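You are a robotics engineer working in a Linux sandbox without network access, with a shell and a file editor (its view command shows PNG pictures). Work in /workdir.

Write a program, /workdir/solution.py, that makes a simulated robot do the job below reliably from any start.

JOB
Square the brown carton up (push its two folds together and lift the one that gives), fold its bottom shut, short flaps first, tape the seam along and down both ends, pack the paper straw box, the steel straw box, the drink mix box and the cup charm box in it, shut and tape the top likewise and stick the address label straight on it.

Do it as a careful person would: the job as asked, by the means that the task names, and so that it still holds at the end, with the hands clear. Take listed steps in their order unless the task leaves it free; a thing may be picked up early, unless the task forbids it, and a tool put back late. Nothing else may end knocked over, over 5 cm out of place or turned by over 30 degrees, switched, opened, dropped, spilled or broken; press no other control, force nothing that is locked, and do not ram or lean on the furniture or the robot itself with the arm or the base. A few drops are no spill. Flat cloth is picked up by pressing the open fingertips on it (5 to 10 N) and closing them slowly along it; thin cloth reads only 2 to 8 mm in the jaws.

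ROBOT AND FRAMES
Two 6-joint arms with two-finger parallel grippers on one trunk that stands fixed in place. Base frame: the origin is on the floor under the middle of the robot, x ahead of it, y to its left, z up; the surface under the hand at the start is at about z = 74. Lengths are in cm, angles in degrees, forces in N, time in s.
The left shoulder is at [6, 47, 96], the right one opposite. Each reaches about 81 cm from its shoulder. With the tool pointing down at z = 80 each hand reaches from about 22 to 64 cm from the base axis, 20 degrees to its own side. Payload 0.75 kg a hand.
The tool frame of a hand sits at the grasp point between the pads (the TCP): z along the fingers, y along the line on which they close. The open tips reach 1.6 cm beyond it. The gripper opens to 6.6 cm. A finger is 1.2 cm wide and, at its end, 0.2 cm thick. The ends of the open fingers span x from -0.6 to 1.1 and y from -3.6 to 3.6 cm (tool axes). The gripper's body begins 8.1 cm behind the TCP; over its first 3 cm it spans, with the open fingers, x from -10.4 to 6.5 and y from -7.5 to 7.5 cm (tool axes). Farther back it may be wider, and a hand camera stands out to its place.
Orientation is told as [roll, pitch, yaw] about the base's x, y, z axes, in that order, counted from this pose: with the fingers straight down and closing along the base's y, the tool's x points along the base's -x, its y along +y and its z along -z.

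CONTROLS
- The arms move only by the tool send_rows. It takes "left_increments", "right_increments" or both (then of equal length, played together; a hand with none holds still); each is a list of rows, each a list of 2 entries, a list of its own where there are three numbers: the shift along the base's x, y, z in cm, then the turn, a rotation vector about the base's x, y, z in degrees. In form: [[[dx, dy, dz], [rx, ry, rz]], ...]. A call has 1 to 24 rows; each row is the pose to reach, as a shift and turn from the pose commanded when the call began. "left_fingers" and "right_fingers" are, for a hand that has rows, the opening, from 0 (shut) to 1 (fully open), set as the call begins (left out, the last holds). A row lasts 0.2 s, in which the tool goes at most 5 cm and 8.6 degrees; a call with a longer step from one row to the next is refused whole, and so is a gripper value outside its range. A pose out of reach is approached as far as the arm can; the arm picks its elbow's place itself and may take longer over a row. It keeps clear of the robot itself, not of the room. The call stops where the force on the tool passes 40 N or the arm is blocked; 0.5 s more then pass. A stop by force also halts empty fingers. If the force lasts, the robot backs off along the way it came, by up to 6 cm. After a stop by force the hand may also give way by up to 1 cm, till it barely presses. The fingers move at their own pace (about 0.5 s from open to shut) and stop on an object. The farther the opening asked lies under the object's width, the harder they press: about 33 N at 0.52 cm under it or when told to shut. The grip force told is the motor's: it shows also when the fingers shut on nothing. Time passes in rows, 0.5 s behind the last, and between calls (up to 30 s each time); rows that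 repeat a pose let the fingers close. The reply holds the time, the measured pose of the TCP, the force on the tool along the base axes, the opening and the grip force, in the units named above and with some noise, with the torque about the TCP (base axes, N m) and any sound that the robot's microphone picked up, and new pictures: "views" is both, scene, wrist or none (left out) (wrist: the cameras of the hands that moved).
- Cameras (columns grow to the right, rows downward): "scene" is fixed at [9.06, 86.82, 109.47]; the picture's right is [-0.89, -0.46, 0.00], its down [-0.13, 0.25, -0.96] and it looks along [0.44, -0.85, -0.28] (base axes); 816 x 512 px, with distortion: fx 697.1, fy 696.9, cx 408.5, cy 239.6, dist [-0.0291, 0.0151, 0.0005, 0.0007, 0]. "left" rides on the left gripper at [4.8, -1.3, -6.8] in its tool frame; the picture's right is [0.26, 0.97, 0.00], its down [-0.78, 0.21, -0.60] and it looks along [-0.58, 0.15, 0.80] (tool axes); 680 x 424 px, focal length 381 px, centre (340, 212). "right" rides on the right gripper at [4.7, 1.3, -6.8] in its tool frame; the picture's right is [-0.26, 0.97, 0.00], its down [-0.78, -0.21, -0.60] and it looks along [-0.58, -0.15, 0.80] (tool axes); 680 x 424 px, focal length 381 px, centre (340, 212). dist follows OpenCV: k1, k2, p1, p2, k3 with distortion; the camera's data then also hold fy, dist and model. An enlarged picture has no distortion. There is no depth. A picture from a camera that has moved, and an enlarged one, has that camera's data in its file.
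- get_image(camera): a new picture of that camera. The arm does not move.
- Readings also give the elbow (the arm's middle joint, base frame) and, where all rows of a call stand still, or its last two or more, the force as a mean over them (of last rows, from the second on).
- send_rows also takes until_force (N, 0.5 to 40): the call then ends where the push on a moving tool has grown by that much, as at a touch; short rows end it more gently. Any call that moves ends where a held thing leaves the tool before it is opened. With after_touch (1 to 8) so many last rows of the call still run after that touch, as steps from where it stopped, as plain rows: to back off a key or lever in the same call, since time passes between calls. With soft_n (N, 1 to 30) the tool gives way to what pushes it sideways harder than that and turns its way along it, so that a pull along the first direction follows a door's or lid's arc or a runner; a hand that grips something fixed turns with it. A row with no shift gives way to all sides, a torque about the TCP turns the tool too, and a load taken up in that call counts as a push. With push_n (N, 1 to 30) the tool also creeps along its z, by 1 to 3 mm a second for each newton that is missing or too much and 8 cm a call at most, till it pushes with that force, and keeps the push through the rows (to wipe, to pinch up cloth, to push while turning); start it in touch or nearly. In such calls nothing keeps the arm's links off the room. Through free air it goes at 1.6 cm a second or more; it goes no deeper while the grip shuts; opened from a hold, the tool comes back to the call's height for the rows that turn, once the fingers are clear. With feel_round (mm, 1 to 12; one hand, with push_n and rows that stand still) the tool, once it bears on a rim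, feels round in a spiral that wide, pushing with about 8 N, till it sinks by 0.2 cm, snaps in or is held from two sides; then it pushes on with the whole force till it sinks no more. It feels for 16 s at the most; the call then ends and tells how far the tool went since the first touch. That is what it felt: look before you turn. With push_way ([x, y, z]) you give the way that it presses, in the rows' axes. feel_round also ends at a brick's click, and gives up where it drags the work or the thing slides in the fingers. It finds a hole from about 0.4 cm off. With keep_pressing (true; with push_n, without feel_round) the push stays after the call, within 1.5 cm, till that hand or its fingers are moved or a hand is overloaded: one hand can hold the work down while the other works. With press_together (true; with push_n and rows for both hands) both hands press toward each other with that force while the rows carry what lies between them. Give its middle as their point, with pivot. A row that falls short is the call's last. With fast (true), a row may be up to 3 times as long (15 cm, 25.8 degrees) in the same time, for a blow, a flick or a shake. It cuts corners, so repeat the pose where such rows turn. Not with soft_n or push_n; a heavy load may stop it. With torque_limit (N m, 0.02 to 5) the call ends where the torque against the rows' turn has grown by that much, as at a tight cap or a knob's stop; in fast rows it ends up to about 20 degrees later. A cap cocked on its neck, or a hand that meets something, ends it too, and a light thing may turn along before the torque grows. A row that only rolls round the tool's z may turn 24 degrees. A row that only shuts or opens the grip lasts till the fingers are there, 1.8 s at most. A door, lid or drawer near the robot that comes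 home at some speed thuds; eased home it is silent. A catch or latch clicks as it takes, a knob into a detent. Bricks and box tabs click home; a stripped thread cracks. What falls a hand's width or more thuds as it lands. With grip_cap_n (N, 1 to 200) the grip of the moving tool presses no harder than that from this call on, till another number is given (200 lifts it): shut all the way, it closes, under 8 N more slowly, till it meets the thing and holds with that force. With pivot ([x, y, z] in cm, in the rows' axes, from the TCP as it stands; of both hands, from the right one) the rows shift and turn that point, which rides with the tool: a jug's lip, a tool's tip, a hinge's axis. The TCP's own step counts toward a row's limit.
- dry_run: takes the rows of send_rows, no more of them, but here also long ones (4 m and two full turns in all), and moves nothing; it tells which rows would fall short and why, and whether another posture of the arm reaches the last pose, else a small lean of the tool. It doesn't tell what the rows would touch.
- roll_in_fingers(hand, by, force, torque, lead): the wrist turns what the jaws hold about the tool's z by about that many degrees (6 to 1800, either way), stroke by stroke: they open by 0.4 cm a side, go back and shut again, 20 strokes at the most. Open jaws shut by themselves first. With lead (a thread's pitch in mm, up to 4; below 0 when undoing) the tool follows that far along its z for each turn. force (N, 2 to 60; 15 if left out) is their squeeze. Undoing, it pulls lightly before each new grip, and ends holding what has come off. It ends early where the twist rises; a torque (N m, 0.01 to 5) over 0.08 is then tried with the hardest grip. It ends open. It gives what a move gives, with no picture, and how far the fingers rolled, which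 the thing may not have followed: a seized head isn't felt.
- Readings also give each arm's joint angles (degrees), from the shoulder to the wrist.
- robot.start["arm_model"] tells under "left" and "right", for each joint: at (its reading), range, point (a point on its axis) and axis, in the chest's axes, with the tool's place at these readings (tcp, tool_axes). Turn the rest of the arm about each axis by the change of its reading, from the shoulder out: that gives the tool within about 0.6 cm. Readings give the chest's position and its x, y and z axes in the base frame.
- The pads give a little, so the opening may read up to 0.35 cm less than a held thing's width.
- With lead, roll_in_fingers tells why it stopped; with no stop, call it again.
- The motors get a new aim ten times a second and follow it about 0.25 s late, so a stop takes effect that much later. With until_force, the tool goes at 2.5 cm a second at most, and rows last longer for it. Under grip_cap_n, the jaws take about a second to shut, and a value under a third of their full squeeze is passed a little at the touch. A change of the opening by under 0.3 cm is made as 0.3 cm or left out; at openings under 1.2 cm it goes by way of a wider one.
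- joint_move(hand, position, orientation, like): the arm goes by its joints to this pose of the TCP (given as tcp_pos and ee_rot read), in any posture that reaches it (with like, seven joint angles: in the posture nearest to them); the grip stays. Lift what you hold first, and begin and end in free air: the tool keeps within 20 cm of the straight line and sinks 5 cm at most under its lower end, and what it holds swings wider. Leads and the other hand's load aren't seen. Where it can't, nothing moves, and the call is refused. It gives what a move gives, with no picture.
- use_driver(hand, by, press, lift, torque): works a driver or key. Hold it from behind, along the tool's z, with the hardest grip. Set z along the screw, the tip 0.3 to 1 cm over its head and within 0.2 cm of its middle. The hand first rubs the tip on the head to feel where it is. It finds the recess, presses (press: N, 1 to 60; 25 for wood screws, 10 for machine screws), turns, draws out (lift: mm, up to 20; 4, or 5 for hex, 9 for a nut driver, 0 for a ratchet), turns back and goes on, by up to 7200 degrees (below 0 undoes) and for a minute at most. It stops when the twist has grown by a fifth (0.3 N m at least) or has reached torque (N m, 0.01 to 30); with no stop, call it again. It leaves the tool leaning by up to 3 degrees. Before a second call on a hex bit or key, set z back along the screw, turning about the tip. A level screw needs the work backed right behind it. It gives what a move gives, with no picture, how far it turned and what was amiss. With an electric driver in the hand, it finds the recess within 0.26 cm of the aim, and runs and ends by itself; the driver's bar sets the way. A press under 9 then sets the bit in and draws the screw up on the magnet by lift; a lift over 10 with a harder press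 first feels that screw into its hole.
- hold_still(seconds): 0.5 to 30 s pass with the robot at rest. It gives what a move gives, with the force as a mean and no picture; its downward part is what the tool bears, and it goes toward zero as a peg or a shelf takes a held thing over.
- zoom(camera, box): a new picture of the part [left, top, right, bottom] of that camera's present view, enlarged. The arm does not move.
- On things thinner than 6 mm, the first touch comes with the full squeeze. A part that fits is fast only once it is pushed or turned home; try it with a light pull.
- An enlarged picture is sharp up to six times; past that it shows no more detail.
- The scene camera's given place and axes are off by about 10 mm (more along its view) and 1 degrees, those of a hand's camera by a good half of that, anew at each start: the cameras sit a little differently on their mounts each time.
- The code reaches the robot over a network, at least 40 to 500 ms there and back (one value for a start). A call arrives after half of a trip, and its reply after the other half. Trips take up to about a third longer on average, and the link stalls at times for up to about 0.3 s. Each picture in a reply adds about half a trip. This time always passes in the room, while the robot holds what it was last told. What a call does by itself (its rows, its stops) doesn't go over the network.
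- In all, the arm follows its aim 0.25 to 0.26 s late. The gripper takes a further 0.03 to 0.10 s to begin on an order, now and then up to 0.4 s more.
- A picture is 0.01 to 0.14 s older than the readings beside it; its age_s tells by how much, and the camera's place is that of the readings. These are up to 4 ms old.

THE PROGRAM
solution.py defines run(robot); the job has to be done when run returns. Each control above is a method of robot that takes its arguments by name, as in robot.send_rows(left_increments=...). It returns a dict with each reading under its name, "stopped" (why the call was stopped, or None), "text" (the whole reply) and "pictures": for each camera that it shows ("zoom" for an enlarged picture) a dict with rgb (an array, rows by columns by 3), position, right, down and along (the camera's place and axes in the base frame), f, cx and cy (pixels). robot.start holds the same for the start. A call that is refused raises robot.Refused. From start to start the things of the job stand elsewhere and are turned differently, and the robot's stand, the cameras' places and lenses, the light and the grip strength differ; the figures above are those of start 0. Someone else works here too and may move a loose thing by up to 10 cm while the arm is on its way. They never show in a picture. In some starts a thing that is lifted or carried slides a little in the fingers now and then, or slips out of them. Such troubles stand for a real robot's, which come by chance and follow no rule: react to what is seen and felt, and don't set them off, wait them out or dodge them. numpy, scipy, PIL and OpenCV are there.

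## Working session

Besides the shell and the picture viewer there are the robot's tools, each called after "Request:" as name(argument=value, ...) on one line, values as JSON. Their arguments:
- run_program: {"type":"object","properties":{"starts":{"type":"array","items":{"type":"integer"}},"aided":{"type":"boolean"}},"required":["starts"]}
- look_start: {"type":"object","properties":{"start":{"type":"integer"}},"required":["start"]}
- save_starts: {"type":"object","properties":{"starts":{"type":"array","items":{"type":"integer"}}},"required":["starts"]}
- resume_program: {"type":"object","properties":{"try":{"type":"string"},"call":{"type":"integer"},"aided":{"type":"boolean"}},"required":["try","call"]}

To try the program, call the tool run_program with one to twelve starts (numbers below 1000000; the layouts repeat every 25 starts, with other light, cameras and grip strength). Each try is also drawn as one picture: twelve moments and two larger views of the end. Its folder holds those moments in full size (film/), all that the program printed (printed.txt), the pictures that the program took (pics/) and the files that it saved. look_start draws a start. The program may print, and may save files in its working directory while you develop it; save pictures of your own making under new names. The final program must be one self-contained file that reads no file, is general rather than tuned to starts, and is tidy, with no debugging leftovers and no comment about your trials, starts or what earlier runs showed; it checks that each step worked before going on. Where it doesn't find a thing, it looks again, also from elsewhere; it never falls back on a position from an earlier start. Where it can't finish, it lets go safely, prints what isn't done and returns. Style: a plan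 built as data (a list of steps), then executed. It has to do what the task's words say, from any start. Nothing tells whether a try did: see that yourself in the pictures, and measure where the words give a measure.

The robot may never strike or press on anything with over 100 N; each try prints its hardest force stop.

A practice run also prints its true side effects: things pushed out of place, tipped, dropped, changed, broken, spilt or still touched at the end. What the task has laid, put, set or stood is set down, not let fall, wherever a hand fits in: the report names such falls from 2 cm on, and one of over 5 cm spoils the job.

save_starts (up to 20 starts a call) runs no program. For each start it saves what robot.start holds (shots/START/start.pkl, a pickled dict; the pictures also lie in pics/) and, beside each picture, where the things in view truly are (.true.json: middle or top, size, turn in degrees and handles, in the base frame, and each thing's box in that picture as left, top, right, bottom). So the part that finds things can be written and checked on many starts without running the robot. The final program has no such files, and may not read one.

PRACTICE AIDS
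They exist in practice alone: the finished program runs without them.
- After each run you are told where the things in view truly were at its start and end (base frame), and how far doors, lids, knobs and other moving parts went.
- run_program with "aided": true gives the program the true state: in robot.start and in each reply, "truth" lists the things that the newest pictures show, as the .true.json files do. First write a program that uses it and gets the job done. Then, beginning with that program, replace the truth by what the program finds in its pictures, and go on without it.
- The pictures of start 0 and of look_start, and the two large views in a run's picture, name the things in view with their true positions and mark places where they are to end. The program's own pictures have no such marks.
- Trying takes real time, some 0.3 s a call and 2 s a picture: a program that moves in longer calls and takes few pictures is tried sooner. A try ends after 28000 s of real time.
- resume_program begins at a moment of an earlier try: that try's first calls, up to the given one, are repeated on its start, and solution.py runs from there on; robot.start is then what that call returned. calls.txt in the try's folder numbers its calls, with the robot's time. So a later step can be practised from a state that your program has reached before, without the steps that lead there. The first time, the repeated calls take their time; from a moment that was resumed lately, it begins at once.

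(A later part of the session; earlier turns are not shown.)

Request:
run_program(starts=[1,4,15], aided=true)

```text
start 1: the program crashed; ended at 145 s after 61 calls; force stops 0; side effects: none; picture: runs/054_start1/film.png
truly, at the start (base frame, cm): brown carton middle [49.0, 4.2, 74.2], turned -103.0 degrees; paper straw box middle [51.7, 44.8, 76.0], turned 5.0 degrees; brown carton inside top [44.9, 5.2, 81.3], turned -103.0 degrees; steel straw box middle [52.3, 37.6, 75.6], turned 5.0 degrees; drink mix box middle [58.1, 30.7, 76.2], turned 5.0 degrees; cup charm box middle [47.7, 29.8, 75.9], turned 5.0 degrees; address label middle [59.4, -27.0, 81.5], turned -90.0 degrees; brown carton back bottom flap middle [37.8, -7.6, 75.1], turned to 0.0 degrees (shut 90.0, open 0.0); brown carton right bottom flap middle [37.4, -11.1, 74.4], turned to -0.0 degrees (shut 90.0, open 0.0); brown carton back wall middle [46.0, -9.4, 75.1], turned to 178.0 degrees (shut 90.0, open 0.0); brown carton front bottom flap middle [40.8, 6.1, 74.2], turned to 0.0 degrees (shut 90.0, open 0.0); white goods tray middle [52.3, 37.5, 74.6], turned -85.0 degrees; brown carton left bottom flap middle [42.0, 9.4, 74.8], turned to 0.0 degrees (shut 90.0, open 0.0); brown carton back top flap middle [54.1, -11.2, 75.1], turned to 0.0 degrees (shut 90.0, open 0.0); brown carton left wall middle [49.8, 7.7, 74.8], turned to 2.0 degrees (shut 90.0, open 0.0); brown carton front top flap middle [57.2, 2.4, 74.2], turned to 0.0 degrees (shut 90.0, open 0.0)
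truly, at the end (base frame, cm): brown carton middle [49.0, 4.2, 74.2], turned -103.0 degrees; paper straw box middle [51.7, 44.8, 76.0], turned 5.0 degrees; brown carton inside top [44.9, 5.2, 81.3], turned -103.0 degrees; steel straw box middle [52.3, 37.6, 75.6], turned 5.0 degrees; drink mix box middle [58.1, 30.7, 76.2], turned 5.0 degrees; cup charm box middle [47.7, 29.8, 75.9], turned 5.0 degrees; address label middle [59.4, -27.0, 81.5], turned -90.0 degrees; white goods tray middle [52.3, 37.5, 74.6], turned -85.0 degrees; red tape gun middle [50.0, -43.3, 76.9], turned -3.0 degrees; brown carton left bottom flap middle [42.0, 9.4, 74.8], turned to 0.0 degrees (shut 90.0, open 0.0); brown carton front bottom flap middle [40.8, 6.1, 74.2], turned to 0.0 degrees (shut 90.0, open 0.0); brown carton left wall middle [49.8, 7.7, 74.8], turned to 2.0 degrees (shut 90.0, open 0.0)
truly, parts that move: brown carton back bottom flap turns from 90 (shut) to 0 (open) degrees: 0 at the start, 0 to 0 on the way, 0 at the end; brown carton right bottom flap turns from 90 (shut) to 0 (open) degrees: -0 at the start, -0 to -0 on the way, -0 at the end; brown carton back wall turns from 90 (shut) to 0 (open) degrees: 178 at the start, 178 to 178 on the way, 178 at the end; brown carton front bottom flap turns from 90 (shut) to 0 (open) degrees: 0 at the start, 0 to 0 on the way, 0 at the end; brown carton left bottom flap turns from 90 (shut) to 0 (open) degrees: 0 at the start, 0 to 0 on the way, 0 at the end; brown carton back top flap turns from 90 (shut) to 0 (open) degrees: 0 at the start, 0 to 0 on the way, 0 at the end; brown carton left wall turns from 90 (shut) to 0 (open) degrees: 2 at the start, 2 to 2 on the way, 2 at the end; brown carton front top flap turns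 from 90 (shut) to 0 (open) degrees: 0 at the start, 0 to 0 on the way, 0 at the end
flat carton #3 sup=0.79 p=[47.5 -1.4 74. ] yaw=-11.8
cal #44 sup=0.95
  L[ 0.3  0.5  1.  -0.3 -0.3 -0.2 -1.1  0.2 -0.4  2.5  1.3 -1.4] R[ 0.2 -0.   0.3 -0.1  0.5  0.4  1.1 -0.2  0.1 -2.  -0.4  0.3]
  doubt [0.08 0.07 0.1  0.07 0.1  0.08 0.03 0.04] [0.09 0.08 0.08 0.07 0.09 0.08 0.03 0.04]
carton err [-0.11  0.14 -0.02] 0.411913198084477
label #46 sup=0.88 p=[ 59.4 -26.7  81.5] yaw=0.5  err=[0.  0.3 0. ] 0.5
tape gun #48 sup=0.74 p=[ 50.6 -43.   76.9] yaw=-2.3  err=[0.6 0.3 0. ] 0.7
tape gun #50 sup=0.56 p=[ 50.7 -43.   76.9] yaw=-1.5  err=[0.7 0.3 0. ] 1.5
tape gun #52 sup=0.76 p=[ 50.7 -43.   76.9] yaw=-1.8  err=[0.7 0.3 0. ] 1.2
the tape gun was not found
steel straw box #55 sup=0.01 p=[59.3 19.  75.6] yaw=-0.2  err=[  7.  -18.6   0. ] -5.2
paper straw box #55 sup=0.89 p=[51.5 44.9 76. ] yaw=5.3  err=[-0.2  0.1  0. ] 0.3
drink mix box #55 sup=0.61 p=[58.2 30.7 76.2] yaw=3.5  err=[ 0.1 -0.   0. ] -1.5
cup charm box #55 sup=0.63 p=[47.6 29.8 75.9] yaw=4.8  err=[-0.1 -0.   0. ] -0.2
steel straw box #57 sup=0.00 p=[39.  21.3 75.6] yaw=-48.0  err=[-13.3 -16.3   0. ] 37.0
steel straw box #59 sup=0.00 p=[54.  19.6 75.6] yaw=-11.9  err=[  1.7 -18.    0. ] -16.9
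steel straw box #61 sup=0.06 p=[54.7 54.  75.6] yaw=18.4  err=[ 2.4 16.4  0. ] 13.4
Traceback (most recent call last):
  File "solution.py", line 950, in run
    j.find_goods(list(GOODS)); print('cpu',time.process_time()-t)
    ~~~~~~~~~~~~^^^^^^^^^^^^^
  File "solution.py", line 852, in find_goods
    raise Trouble(f"the {missing[0]} was not found")
<run_path>.Trouble: the steel straw box was not found

start 4: the program crashed; ended at 155 s after 61 calls; force stops 0; side effects: none; picture: runs/054_start4/film.png
truly, at the start (base frame, cm): brown carton middle [49.1, -5.0, 74.2], turned -72.0 degrees; paper straw box middle [52.4, 35.8, 76.0], turned -2.0 degrees; brown carton inside top [45.0, -6.3, 81.3], turned -72.0 degrees; steel straw box middle [52.2, 28.6, 75.6], turned -2.0 degrees; drink mix box middle [57.1, 21.1, 76.2], turned -2.0 degrees; cup charm box middle [46.7, 21.4, 75.9], turned -2.0 degrees; address label middle [59.4, -37.0, 81.5], turned -90.0 degrees; brown carton left bottom flap middle [40.4, -4.1, 74.8], turned to 0.0 degrees (shut 90.0, open 0.0); brown carton front bottom flap middle [41.1, -7.5, 74.2], turned to 0.0 degrees (shut 90.0, open 0.0); brown carton left wall middle [48.0, -1.7, 74.8], turned to 2.0 degrees (shut 90.0, open 0.0); brown carton back bottom flap middle [45.3, -20.9, 75.1], turned to 0.0 degrees (shut 90.0, open 0.0); white goods tray middle [52.2, 28.5, 74.6], turned -92.0 degrees; brown carton back wall middle [53.3, -18.3, 75.1], turned to 178.0 degrees (shut 90.0, open 0.0); brown carton left top flap middle [55.6, 0.8, 74.8], turned to 0.0 degrees (shut 90.0, open 0.0); brown carton front top flap middle [57.0, -2.4, 74.2], turned to 0.0 degrees (shut 90.0, open 0.0)
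truly, at the end (base frame, cm): brown carton middle [49.1, -5.0, 74.2], turned -72.0 degrees; paper straw box middle [52.4, 35.8, 76.0], turned -2.0 degrees; brown carton inside top [45.0, -6.3, 81.3], turned -72.0 degrees; steel straw box middle [52.2, 28.6, 75.6], turned -2.0 degrees; drink mix box middle [57.1, 21.1, 76.2], turned -2.0 degrees; cup charm box middle [46.7, 21.4, 75.9], turned -2.0 degrees; address label middle [59.4, -37.0, 81.5], turned -90.0 degrees; white goods tray middle [52.2, 28.5, 74.6], turned -92.0 degrees; red tape gun middle [48.3, -53.9, 76.9], turned -11.0 degrees; brown carton left bottom flap middle [40.4, -4.1, 74.8], turned to 0.0 degrees (shut 90.0, open 0.0); brown carton left wall middle [48.0, -1.7, 74.8], turned to 2.0 degrees (shut 90.0, open 0.0); brown carton right bottom flap middle [46.8, -24.1, 74.4], turned to -0.0 degrees (shut 90.0, open 0.0); brown carton left top flap middle [55.6, 0.8, 74.8], turned to 0.0 degrees (shut 90.0, open 0.0); brown carton back bottom flap middle [45.3, -20.9, 75.1], turned to 0.0 degrees (shut 90.0, open 0.0)
truly, parts that move: brown carton left bottom flap turns from 90 (shut) to 0 (open) degrees: 0 at the start, 0 to 0 on the way, 0 at the end; brown carton front bottom flap turns from 90 (shut) to 0 (open) degrees: 0 at the start, 0 to 0 on the way, 0 at the end; brown carton left wall turns from 90 (shut) to 0 (open) degrees: 2 at the start, 2 to 2 on the way, 2 at the end; brown carton back bottom flap turns from 90 (shut) to 0 (open) degrees: 0 at the start, 0 to 0 on the way, 0 at the end; brown carton back wall turns from 90 (shut) to 0 (open) degrees: 178 at the start, 178 to 178 on the way, 178 at the end; brown carton left top flap turns from 90 (shut) to 0 (open) degrees: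 0 at the start, 0 to 0 on the way, 0 at the end; brown carton front top flap turns from 90 (shut) to 0 (open) degrees: 0 at the start, 0 to 0 on the way, 0 at the end; brown carton back top flap turns from 90 (shut) to 0 (open) degrees: 0 at the start, 0 to 0 on the way, 0 at the end
flat carton #3 sup=0.69 p=[ 52.  -10.5  74. ] yaw=14.7
cal #44 sup=0.97
  L[ 0.1  0.1 -0.6 -0.3 -0.2 -0.2 -1.7 -0.6  0.4  4.  -0.6  1. ] R[ 0.   0.1 -1.2 -0.2 -0.  -0.2  0.  -0.   0.2 -0.3 -2.2 -3.3]
  doubt [0.07 0.07 0.07 0.05 0.05 0.07 0.03 0.03] [0.08 0.07 0.06 0.07 0.06 0.05 0.03 0.03]
carton err [ 0.62 -0.09 -0.02] 0.2545251646534865
label #46 sup=0.90 p=[ 60.  -37.   81.5] yaw=0.6  err=[0.6 0.  0. ] 0.6
tape gun #48 sup=0.65 p=[ 49.3 -53.8  76.9] yaw=-10.1  err=[1.  0.1 0. ] 0.9
tape gun #50 sup=0.61 p=[ 49.2 -53.9  76.9] yaw=-9.4  err=[0.9 0.  0. ] 1.6
tape gun #52 sup=0.71 p=[ 49.2 -53.9  76.9] yaw=-9.8  err=[0.9 0.  0. ] 1.2
the tape gun was not found
steel straw box #55 sup=0.00 p=[64.4 15.1 75.6] yaw=6.0  err=[ 12.2 -13.5   0. ] 8.0
paper straw box #55 sup=0.81 p=[52.6 35.9 76. ] yaw=-2.0  err=[0.2 0.1 0. ] -0.0
drink mix box #55 sup=0.82 p=[57.7 21.1 76.2] yaw=-1.4  err=[0.6 0.  0. ] 0.6
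cup charm box #55 sup=0.07 p=[59.9 14.9 75.9] yaw=5.7  err=[13.2 -6.5  0. ] 7.7
steel straw box #57 sup=0.02 p=[69.8  8.3 75.6] yaw=-35.9  err=[ 17.6 -20.3   0. ] -33.9
cup charm box #57 sup=0.88 p=[47.1 21.4 75.9] yaw=-4.5  err=[0.4 0.  0. ] -2.5
steel straw box #59 sup=0.01 p=[60.8 14.  75.6] yaw=-6.3  err=[  8.6 -14.6   0. ] -4.3
steel straw box #61 sup=0.02 p=[39.2  9.8 75.6] yaw=-29.9  err=[-13.  -18.8   0. ] -27.9
Traceback (most recent call last):
  File "solution.py", line 950, in run
    j.find_goods(list(GOODS)); print('cpu',time.process_time()-t)
    ~~~~~~~~~~~~^^^^^^^^^^^^^
  File "solution.py", line 852, in find_goods
    raise Trouble(f"the {missing[0]} was not found")
<run_path>.Trouble: the steel straw box was not found

start 15: the program ran to its end; ended at 137 s after 58 calls; force stops 0; side effects: none; picture: runs/054_start15/film.png
truly, at the start (base frame, cm): brown carton middle [47.8, -6.8, 74.2], turned -112.0 degrees; paper straw box middle [50.1, 35.1, 76.0], turned 10.0 degrees; brown carton inside top [43.9, -5.2, 81.3], turned -112.0 degrees; steel straw box middle [51.3, 28.0, 75.6], turned 10.0 degrees; drink mix box middle [57.7, 21.6, 76.2], turned 10.0 degrees; cup charm box middle [47.5, 19.9, 75.9], turned 10.0 degrees; address label middle [58.6, -36.4, 81.5], turned -87.0 degrees; brown carton back bottom flap middle [34.7, -16.5, 75.1], turned to 0.0 degrees (shut 90.0, open 0.0); brown carton back wall middle [42.5, -19.7, 75.1], turned to 178.0 degrees (shut 90.0, open 0.0); brown carton front bottom flap middle [40.1, -3.6, 74.2], turned to 0.0 degrees (shut 90.0, open 0.0); brown carton left bottom flap middle [41.8, -0.5, 74.8], turned to 0.0 degrees (shut 90.0, open 0.0); brown carton left wall middle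 [49.1, -3.5, 74.8], turned to 2.0 degrees (shut 90.0, open 0.0); brown carton back top flap middle [50.2, -22.9, 75.1], turned to 0.0 degrees (shut 90.0, open 0.0); brown carton front top flap middle [55.5, -10.0, 74.2], turned to 0.0 degrees (shut 90.0, open 0.0); brown carton left top flap middle [56.5, -6.6, 74.8], turned to 0.0 degrees (shut 90.0, open 0.0); white goods tray middle [51.3, 27.9, 74.6], turned -80.0 degrees
truly, at the end (base frame, cm): brown carton middle [47.8, -6.8, 74.2], turned -112.0 degrees; paper straw box middle [50.1, 35.1, 76.0], turned 10.0 degrees; brown carton inside top [43.9, -5.2, 81.3], turned -112.0 degrees; steel straw box middle [51.3, 28.0, 75.6], turned 10.0 degrees; drink mix box middle [57.7, 21.6, 76.2], turned 10.0 degrees; cup charm box middle [47.5, 19.9, 75.9], turned 10.0 degrees; address label middle [58.6, -36.4, 81.5], turned -87.0 degrees; white goods tray middle [51.3, 27.9, 74.6], turned -80.0 degrees; red tape gun middle [50.6, -54.6, 76.9], turned 6.0 degrees; brown carton left bottom flap middle [41.8, -0.5, 74.8], turned to 0.0 degrees (shut 90.0, open 0.0); brown carton right wall middle [41.1, -23.0, 74.4], turned to 2.0 degrees (shut 90.0, open 0.0); brown carton front bottom flap middle [40.1, -3.6, 74.2], turned to 0.0 degrees (shut 90.0, open 0.0); brown carton right top flap middle [48.5, -26.0, 74.4], turned to -0.0 degrees (shut 90.0, open 0.0); brown carton back wall middle [42.5, -19.7, 75.1], turned to 178.0 degrees (shut 90.0, open 0.0); brown carton back bottom flap middle [34.7, -16.5, 75.1], turned to 0.0 degrees (shut 90.0, open 0.0); label feeder middle [61.2, -36.3, 77.7], turned -87.0 degrees
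truly, parts that move: brown carton back bottom flap turns from 90 (shut) to 0 (open) degrees: 0 at the start, 0 to 0 on the way, 0 at the end; brown carton back wall turns from 90 (shut) to 0 (open) degrees: 178 at the start, 178 to 178 on the way, 178 at the end; brown carton front bottom flap turns from 90 (shut) to 0 (open) degrees: 0 at the start, 0 to 0 on the way, 0 at the end; brown carton left bottom flap turns from 90 (shut) to 0 (open) degrees: 0 at the start, 0 to 0 on the way, 0 at the end; brown carton left wall turns from 90 (shut) to 0 (open) degrees: 2 at the start, 2 to 2 on the way, 2 at the end; brown carton back top flap turns from 90 (shut) to 0 (open) degrees: 0 at the start, 0 to 0 on the way, 0 at the end; brown carton front top flap turns from 90 (shut) to 0 (open) degrees: 0 at the start, 0 to 0 on the way, 0 at the end; brown carton left top flap turns from 90 (shut) to 0 (open) degrees: 0 at the start, 0 to 0 on the way, 0 at the end
flat carton #3 sup=0.56 p=[ 47.  -13.7  74. ] yaw=-26.7
cal #41 sup=0.94
  L[ 0.1 -0.1 -0.7 -0.2 -0.2 -0.4 -1.   0.3 -0.7  2.8  1.5  5.6] R[-0.6 -0.   1.   0.3 -0.4 -0.2  0.5  0.  -0.1 -0.4  0.7  1.5]
  doubt [0.08 0.07 0.11 0.04 0.1  0.08 0.05 0.04] [0.08 0.08 0.05 0.09 0.1  0.1  0.03 0.06]
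carton err [-0.22  0.18 -0.03] 0.3686512188904487
label #43 sup=0.92 p=[ 58.5 -36.1  81.5] yaw=3.8  err=[-0.1  0.3  0. ] 0.8
tape gun #45 sup=0.76 p=[ 51.  -54.1  76.9] yaw=6.2  err=[0.4 0.5 0. ] 0.2
tape gun #47 sup=0.75 p=[ 51.  -54.1  76.9] yaw=6.9  err=[0.4 0.5 0. ] 0.9
tape gun #49 sup=0.76 p=[ 51.1 -54.1  76.9] yaw=6.4  err=[0.5 0.5 0. ] 0.4
the tape gun was not found
steel straw box #52 sup=0.01 p=[52.7 10.1 75.6] yaw=-11.8  err=[  1.4 -17.9   0. ] -21.8
paper straw box #52 sup=0.47 p=[52.3 35.7 76. ] yaw=10.0  err=[2.2 0.6 0. ] 0.0
drink mix box #52 sup=0.58 p=[57.7 21.6 76.2] yaw=11.2  err=[ 0. -0.  0.] 1.2
cup charm box #52 sup=0.58 p=[47.5 19.6 75.9] yaw=7.1  err=[-0.  -0.3  0. ] -2.9
steel straw box #54 sup=0.00 p=[44.2 43.5 75.6] yaw=48.1  err=[-7.1 15.5  0. ] 38.1
paper straw box #54 sup=0.42 p=[51.7 35.4 76. ] yaw=10.7  err=[1.6 0.3 0. ] 0.7
steel straw box #56 sup=0.45 p=[52.  29.  75.6] yaw=10.6  err=[0.7 1.  0. ] 0.6
paper straw box #56 sup=0.93 p=[49.9 35.4 76. ] yaw=10.7  err=[-0.2  0.3  0. ] 0.7
steel straw box #58 sup=0.64 p=[51.5 28.2 75.6] yaw=10.6  err=[0.2 0.2 0. ] 0.6
cpu 9.390434148999999
```

```bash
cd /workdir && ls dev && wc -l dev/p*.py dev/devlib*.py && cat dev/p0_math.py dev/p1_rig.py
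```

```text
b.sh
c1.py
c2.py
c3.py
c4.py
cal0.pkl
cal2.pkl
clash.py
devlib.py
devlib_old.py
e1.py
e10.py
e11.py
e12.py
e13.py
e14.py
e15.py
e16.py
e17.py
e18.py
e19.py
e2.py
e20.py
e21.py
e22.py
e23.py
e24.py
e25.py
e26.py
e3.py
e4.py
e5.py
e6.py
e7.py
e8.py
e9.py
fitj.py
fitj2.py
fitj3.py
fitk.py
hist.py
k1.py
k2.py
k3.py
k4.py
kin.py
lay.py
lib0.py
mont.py
off.py
p0_math.py
p1_rig.py
p2_sight.py
p3_things.py
p4_eyes.py
p5_job.py
vis.py
vm.sh
zm.sh
  147 dev/p0_math.py
  230 dev/p1_rig.py
  222 dev/p2_sight.py
   82 dev/p3_things.py
  108 dev/p4_eyes.py
   63 dev/p5_job.py
   90 dev/devlib.py
  169 dev/devlib_old.py
 1111 total
import re
from functools import partial

import cv2
import numpy as np
from scipy import ndimage, optimize
from scipy.spatial.transform import Rotation

# ---------------------------------------------------------------- geometry

X, Y, Z = np.eye(3)
TABLE = 74.0
TOOL_DOWN = np.diag([-1.0, 1.0, -1.0])
HANDS = ("left", "right")


def vec(*values):
    return np.array(values, float)


def unit(v):
    return np.asarray(v, float) / np.linalg.norm(v)


def turn(axis, degrees=1.0):
    """Rotation matrix of the rotation vector axis * degrees."""
    return cv2.Rodrigues(np.radians(np.asarray(axis, float) * degrees))[0]


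def turn_vector(rot):
    return Rotation.from_matrix(rot).as_rotvec(degrees=True)


def sind(degrees):
    return np.sin(np.radians(degrees))


def cosd(degrees):
    return np.cos(np.radians(degrees))


def atand(y, x):
    return np.degrees(np.arctan2(y, x))


def wrap(degrees, period=360.0):
    return (degrees + period / 2) % period - period / 2


def aim(along, camera_side):
    """Tool axes with the fingers along `along` and the hand camera toward `camera_side`."""
    z = unit(along)
    x = unit(camera_side - z * (camera_side @ z))
    return np.column_stack([x, np.cross(z, x), z])


class Pose:
    """A rigid frame; `@` chains frames or carries points into the parent frame."""

    def __init__(self, p=(0, 0, 0), r=np.eye(3)):
        self.p, self.r = np.array(p, float), np.array(r, float)

    def __matmul__(self, other):
        if isinstance(other, Pose):
            return Pose(self.p + self.r @ other.p, self.r @ other.r)
        return np.asarray(other, float) @ self.r.T + self.p

    def __add__(self, shift):
        return Pose(self.p + shift, self.r)

    def __sub__(self, shift):
        return Pose(self.p - shift, self.r)

    def inv(self):
        return Pose(-self.r.T @ self.p, self.r.T)

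    def turned(self, rot, about):
        return Pose(about + rot @ (self.p - about), rot @ self.r)

    def toward(self, other, share):
        return Pose(self.p + share * (other.p - self.p), turn(turn_vector(other.r @ self.r.T), share) @ self.r)

    def gap(self, other):
        """Distance and angle to another pose."""
        return np.linalg.norm(other.p - self.p), np.linalg.norm(turn_vector(other.r @ self.r.T))

    @property
    def yaw(self):
        return atand(self.r[1, 0], self.r[0, 0])


def level(p, yaw):
    return Pose(p, turn(Z, yaw))


# ---------------------------------------------------------------- the arms' kinematics

SHOULDER = {"left": vec(6, 47, 96), "right": vec(6, -47, 96)}
MIRROR = {"left": vec(-1, 1, 1, -1, 1, -1), "right": np.ones(6)}
UPPER_ARM, FOREARM, HAND_LENGTH = vec(5.955, 0, 30), 30.0, 19.97
WRIST_ZERO = np.array([[0.0, 0, 1], [0, 1, 0], [-1, 0, 0]])
EASY_POSTURE = vec(30, 20, 90, 0, 70, 0)
JOINT_LOW, JOINT_HIGH = vec(-175, -104, 16, -175, -105, -175), vec(175, 70, 178, 175, 126, 175)


def forward(hand, joints):
    q = joints * MIRROR[hand]
    upper = turn(Z, q[0]) @ turn(Y, q[1])
    fore = upper @ turn(Y, q[2] - 90)
    tool = fore @ turn(X, q[3]) @ turn(Y, q[4]) @ turn(X, q[5]) @ WRIST_ZERO
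    return Pose(SHOULDER[hand] + upper @ UPPER_ARM + FOREARM * fore[:, 0] + HAND_LENGTH * tool[:, 2], tool)


def postures(hand, pose):
    """The two sets of joint angles, wrist bent either way, that bring the tool to a pose or nearest to it."""
    wrist = pose.p - HAND_LENGTH * pose.r[:, 2] - SHOULDER[hand]
    upper, span = np.linalg.norm(UPPER_ARM), np.linalg.norm(wrist)
    offset = atand(UPPER_ARM[0], UPPER_ARM[2])
    bend = np.degrees(np.arccos(np.clip((span**2 - upper**2 - FOREARM**2) / (2 * upper * FOREARM), -1, 1)))
    pitch = atand(np.hypot(wrist[0], wrist[1]), wrist[2]) - atand(FOREARM * sind(bend), upper + FOREARM * cosd(bend))
    arm = [atand(wrist[1], wrist[0]), pitch - offset, bend + offset]
    m = (turn(Z, arm[0]) @ turn(Y, arm[1] + arm[2] - 90)).T @ pose.r @ WRIST_ZERO.T
    roll, nod, spin = atand(m[1, 0], -m[2, 0]), atand(np.hypot(m[1, 0], m[2, 0]), m[0, 0]), atand(m[0, 1], m[0, 2])
    return [MIRROR[hand] * vec(*arm, *wrap(w)) for w in (vec(roll, nod, spin), vec(roll + 180, -nod, spin + 180))]


def inverse(hand, pose, near):
    """The joint angles for a tool pose that are reached from `near` without flipping the wrist."""
    return near + min((wrap(q - near) for q in postures(hand, pose)), key=lambda change: np.abs(change).sum())


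def joint_margin(joints):
    """Degrees left to the nearest joint's end."""
    return min((joints - JOINT_LOW).min(), (JOINT_HIGH - joints).min())


def best_posture(hand, poses, near=EASY_POSTURE):
    """The joint angles at the first pose from which the arm follows the others best, and its least margin."""
    rated = []
    for first in postures(hand, poses[0]):
        joints, margin = first, 25.0
        for pose in poses:
            joints = inverse(hand, pose, joints)
            margin = min(margin, joint_margin(joints))
        rated.append((margin - 0.02 * np.abs(first - near).sum(), margin, first))
    _, margin, first = max(rated, key=lambda entry: entry[0])
    return first, margin


# ---------------------------------------------------------------- moving the arms

JOINT_FRICTION = vec(0.23, 0.68, 0.46, 0.18, 0.14, 0.39)  # degrees by which each joint trails its aim
JOINT_SAG = np.array([[0, 0.026, 0.024, 0, 0, 0],  # degrees per cm of lever: of the wrist,
                      [0, 0, 0.01, 0.014, 0.02, 0],  # of the hand's length
                      [0, 0, 0, 0, 0.28, 0.35]])  # and of the tool's x axis
JOINT_GIVE = vec(0.21, 0.21, 0.21, 1.0, 1.0, 1.0)  # degrees per N m
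FULL_GAP = 6.6
TIP = 1.6  # the fingertips reach this far beyond the TCP
HAND_OUTLINE = np.array([[0, 3.6, TIP], [0, -3.6, TIP], [6.5, 0, -7], [-10.5, 0, -11], [0, 7.5, -8], [0, -7.5, -8],
                         [0, 0, -24]])


class Trouble(Exception):
    """A step has not worked."""


def sag(hand, joints):
    """The angles by which the aims have to lead for the arm to bear its own weight."""
    def heights(q):
        pose = forward(hand, q)
        return vec(pose.p[2] - HAND_LENGTH * pose.r[2, 2], HAND_LENGTH * pose.r[2, 2], pose.r[2, 0])

    levers = (np.array([heights(joints + step) for step in np.eye(6)]) - heights(joints)) / np.radians(1)
    return (JOINT_SAG * levers.T).sum(axis=0)


def give(hand, joints, point, force):
    """The angles by which the joints yield to a force on a point of the tool."""
    def place(q):
        return forward(hand, q) @ point

    levers = (np.array([place(joints + step) for step in np.eye(6)]) - place(joints)) / np.radians(1) / 100
    return JOINT_GIVE * (levers @ force)


def at_tip(point, axes):
    """The tool pose that has its fingertips at `point`."""
    return Pose(point - TIP * axes[:, 2], axes)


class Push(Pose):
    """A tool pose in which a point of the tool presses with a force."""

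    def __init__(self, pose, force, point=TIP * Z):
        super().__init__(pose.p, pose.r)
        self.force, self.point = np.array(force, float), point


def between(a, b, share):
    """The goal part way from one goal to another."""
    pushes = [goal for goal in (a, b) if isinstance(goal, Push)]
    if not pushes:
        return a.toward(b, share)
    first, last = (getattr(goal, "force", np.zeros(3)) for goal in (a, b))
    return Push(a.toward(b, share), first + share * (last - first), pushes[-1].point)


def read_pose(reply, hand):
    rot = Rotation.from_euler("xyz", reply[hand + "_ee_rot"], degrees=True).as_matrix()
    return Pose(reply[hand + "_tcp_pos"], rot @ TOOL_DOWN)


def camera_pose(picture):
    axes = np.column_stack([picture["right"], picture["down"], picture["along"]])
    return Pose(picture["position"], Rotation.from_matrix(axes).as_matrix())


class Arm:
    """Where one hand truly is and is meant to be, and the command that brings the soft joints there."""

    def __init__(self, name, start):
        self.name = name
        self.error = np.zeros(6)  # true joint angles less the read ones
        self.mount = read_pose(start, name).inv() @ camera_pose(start["pictures"][name])
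        self.mount_error = Pose()
        self.load = None  # the point of the tool at which a held thing weighs, and its weight
        self.outline = HAND_OUTLINE
        self.read(start)
        self.stand()
        self.sent = Pose(forward(name, self.joints + sag(name, self.joints)).p, TOOL_DOWN)

    def read(self, reply):
        name = self.name
        self.read_joints = inverse(name, read_pose(reply, name), np.delete(reply[name + "_joint angles"], 2))
        self.gap = reply[name + "_finger_gap"]

    @property
    def pose(self):
        return forward(self.name, self.read_joints + self.error)

    def stand(self):
        """Take the present pose as the goal, as the robot does after a stop."""
        self.joints, self.goal = self.read_joints + self.error, self.pose
        self.lag, self.trim, self.lead = np.zeros(6), np.zeros(6), np.zeros(6)
        self.sent = forward(self.name, self.read_joints)

    def calibrate(self, numbers):
        self.joints = self.joints + numbers[6:] - self.error
        self.mount_error, self.error = Pose(numbers[:3], turn(numbers[3:6])), numbers[6:]
        self.goal = forward(self.name, self.joints)

    def command_for(self, goal):
        joints = inverse(self.name, goal, self.joints)
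        self.lag = np.clip(self.lag + 3 * (joints - self.joints), -JOINT_FRICTION, JOINT_FRICTION)
        self.joints, self.goal = joints, goal
        self.lead = self.lag + self.trim + sag(self.name, joints)
        if self.load:
            self.lead -= give(self.name, joints, self.load[0], -Z * self.load[1])
        if isinstance(goal, Push):
            self.lead += give(self.name, joints, goal.point, goal.force)
        return forward(self.name, np.clip(joints - self.error + self.lead, JOINT_LOW + 1, JOINT_HIGH - 1))


class Rig:
    """The two arms, moved by poses."""

    def __init__(self, robot):
        self.robot = robot
        self.arms = {hand: Arm(hand, robot.start) for hand in HANDS}
        self.left, self.right = self.arms["left"], self.arms["right"]
        self.ceiling = TABLE + 10  # the hands travel above this height
        self.heard = ""

    def note(self, reply):
        for hand, arm in self.arms.items():
            if hand + "_tcp_pos" in reply:
                arm.read(reply)
        self.heard += "".join(line for line in reply["text"].splitlines() if line.startswith("heard"))
        return reply

    def play(self, paths, gaps=None, **options):
        """Send lists of goal poses, one for each row. Returns why the call was stopped, or None."""
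        commands = self.within_row_limits({h: [self.arms[h].command_for(g) for g in path] for h, path in paths.items()})
        fingers = {h + "_fingers": float(np.clip(g / FULL_GAP, 0, 1)) for h, g in (gaps or {}).items()}
        for first in range(0, max(map(len, commands.values())), 22):
            rows = {}
            for hand, poses in commands.items():
                arm, part = self.arms[hand], poses[first:first + 22]
                rows[hand + "_increments"] = [
                    [(c.p - arm.sent.p).tolist(), turn_vector(c.r @ arm.sent.r.T).tolist()] for c in part]
                arm.sent = part[-1]
            reply = self.note(self.robot.send_rows(**rows, **fingers, **options))
            for hand in commands:
                arm = self.arms[hand]
                if reply["stopped"]:
                    arm.stand()
                elif re.search(rf"{hand} hand out of reach.*\b{len(part)}\b", reply["text"]):
                    arm.sent = forward(hand, arm.read_joints + arm.lead)
            if reply["stopped"]:
                return reply["stopped"]
        return None

    def within_row_limits(self, commands):
        """Split rows that are too long."""
        out = {h: [self.arms[h].sent] for h in commands}
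        for row in zip(*commands.values()):
            last = {h: out[h][-1] for h in commands}
            parts = 1 + int(max(np.max(last[h].gap(c) / vec(4.8, 8.0)) for h, c in zip(commands, row)))
            for hand, pose in zip(commands, row):
                out[hand] += [last[hand].toward(pose, (k + 1) / parts) for k in range(parts)]
        return {h: poses[1:] for h, poses in out.items()}

    def move(self, left=None, right=None, step=4.0, spin=7.0, rest=0, gaps=None, **options):
        """Go straight to a pose, or through a list of them; `step` cm and `spin` degrees a row at most."""
        ways = {h: w if isinstance(w, list) else [w] for h, w in zip(HANDS, (left, right)) if w is not None}
        for hand in gaps or {}:
            ways.setdefault(hand, [self.arms[hand].goal])
        paths = {h: [self.arms[h].goal] for h in ways}
        for leg in range(max(map(len, ways.values()))):
            ends = {h: (paths[h][-1], w[min(leg, len(w) - 1)]) for h, w in ways.items()}
            rows = 1 + int(max(np.max(a.gap(b) / vec(step, spin)) for a, b in ends.values()) - 1e-6)
            rise = max(np.linalg.norm(getattr(b, "force", 0) - getattr(a, "force", 0)) for a, b in ends.values())
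            rows = max(rows, int(rise / 4))
            for hand, (a, b) in ends.items():
                paths[hand] += [between(a, b, (k + 1) / rows) for k in range(rows)]
        stopped = self.play({h: p[1:] + p[-1:] * rest for h, p in paths.items()}, gaps, **options)
        if stopped and "until_force" not in options:
            raise Trouble(f"a move was stopped: {stopped}")
        return stopped

    def travel(self, left=None, right=None, gaps=None):
        """Go joint by joint, above the ceiling, to a pose or to the first of a list in a posture that suits all."""
        ways = {}
        for hand, goal in zip(HANDS, (left, right)):
            if goal is not None:
                arm = self.arms[hand]
                joints = best_posture(hand, goal if isinstance(goal, list) else [goal], arm.joints)[0]
                if joints[4] * arm.joints[4] < 150:
                    self.flip_wrist(arm, joints)
                ways[hand], arm.trim = (arm.joints, joints), np.zeros(6)
        rows = 1 + int(max(np.abs(b - a).max() for a, b in ways.values()) / 6)
        paths = {}
        for hand, (a, b) in ways.items():
            poses = [forward(hand, a + (b - a) * k / rows) for k in range(rows + 1)]
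            paths[hand] = [self.lifted(self.arms[hand], pose) for pose in poses] + poses[-1:]
        self.move(**paths, spin=7.7, rest=1, gaps=gaps)

    def lifted(self, arm, pose, spare=0.0):
        return pose + Z * max(0, self.ceiling + spare - (pose @ arm.outline)[:, 2].min())

    def flip_wrist(self, arm, joints):
        """Rows cannot be trusted to lead through the straight wrist, so the arm goes by its joints."""
        self.move(**{arm.name: self.lifted(arm, arm.goal, 5)})
        goal = self.lifted(arm, forward(arm.name, joints), 5)
        arm.joints, arm.lag, arm.trim = inverse(arm.name, goal, joints), np.zeros(6), np.zeros(6)
        arm.sent = arm.command_for(goal)
        angles = Rotation.from_matrix(arm.sent.r @ TOOL_DOWN).as_euler("xyz", degrees=True)
        reply = self.note(self.robot.joint_move(hand=arm.name, position=arm.sent.p.tolist(), orientation=angles.tolist(),
                                                like=np.insert(arm.joints, 2, 0).tolist()))
        if reply["stopped"]:
            arm.stand()
            raise Trouble(f"the {arm.name} arm was stopped on its way")

    def settle(self, *hands, within=0.15, tries=2):
        """In free air: trim the commands until the hands stand where they are meant to."""
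        for _ in range(tries):
            off = [self.arms[h] for h in hands if np.any(self.arms[h].pose.gap(self.arms[h].goal) > vec(within, 0.8))]
            if not off:
                break
            for arm in off:
                miss = np.clip(arm.joints - arm.read_joints - arm.error, -2, 2)
                arm.trim, arm.lag = arm.trim + 0.8 * miss, np.clip(arm.lag + 1.5 * miss, -JOINT_FRICTION, JOINT_FRICTION)
            self.move(**{arm.name: arm.goal for arm in off}, rest=1)

    def grip(self, rows=4, **gaps):
        options = {k: gaps.pop(k) for k in list(gaps) if k not in HANDS}
        self.move(gaps=gaps, rest=rows - 1, **options)
```

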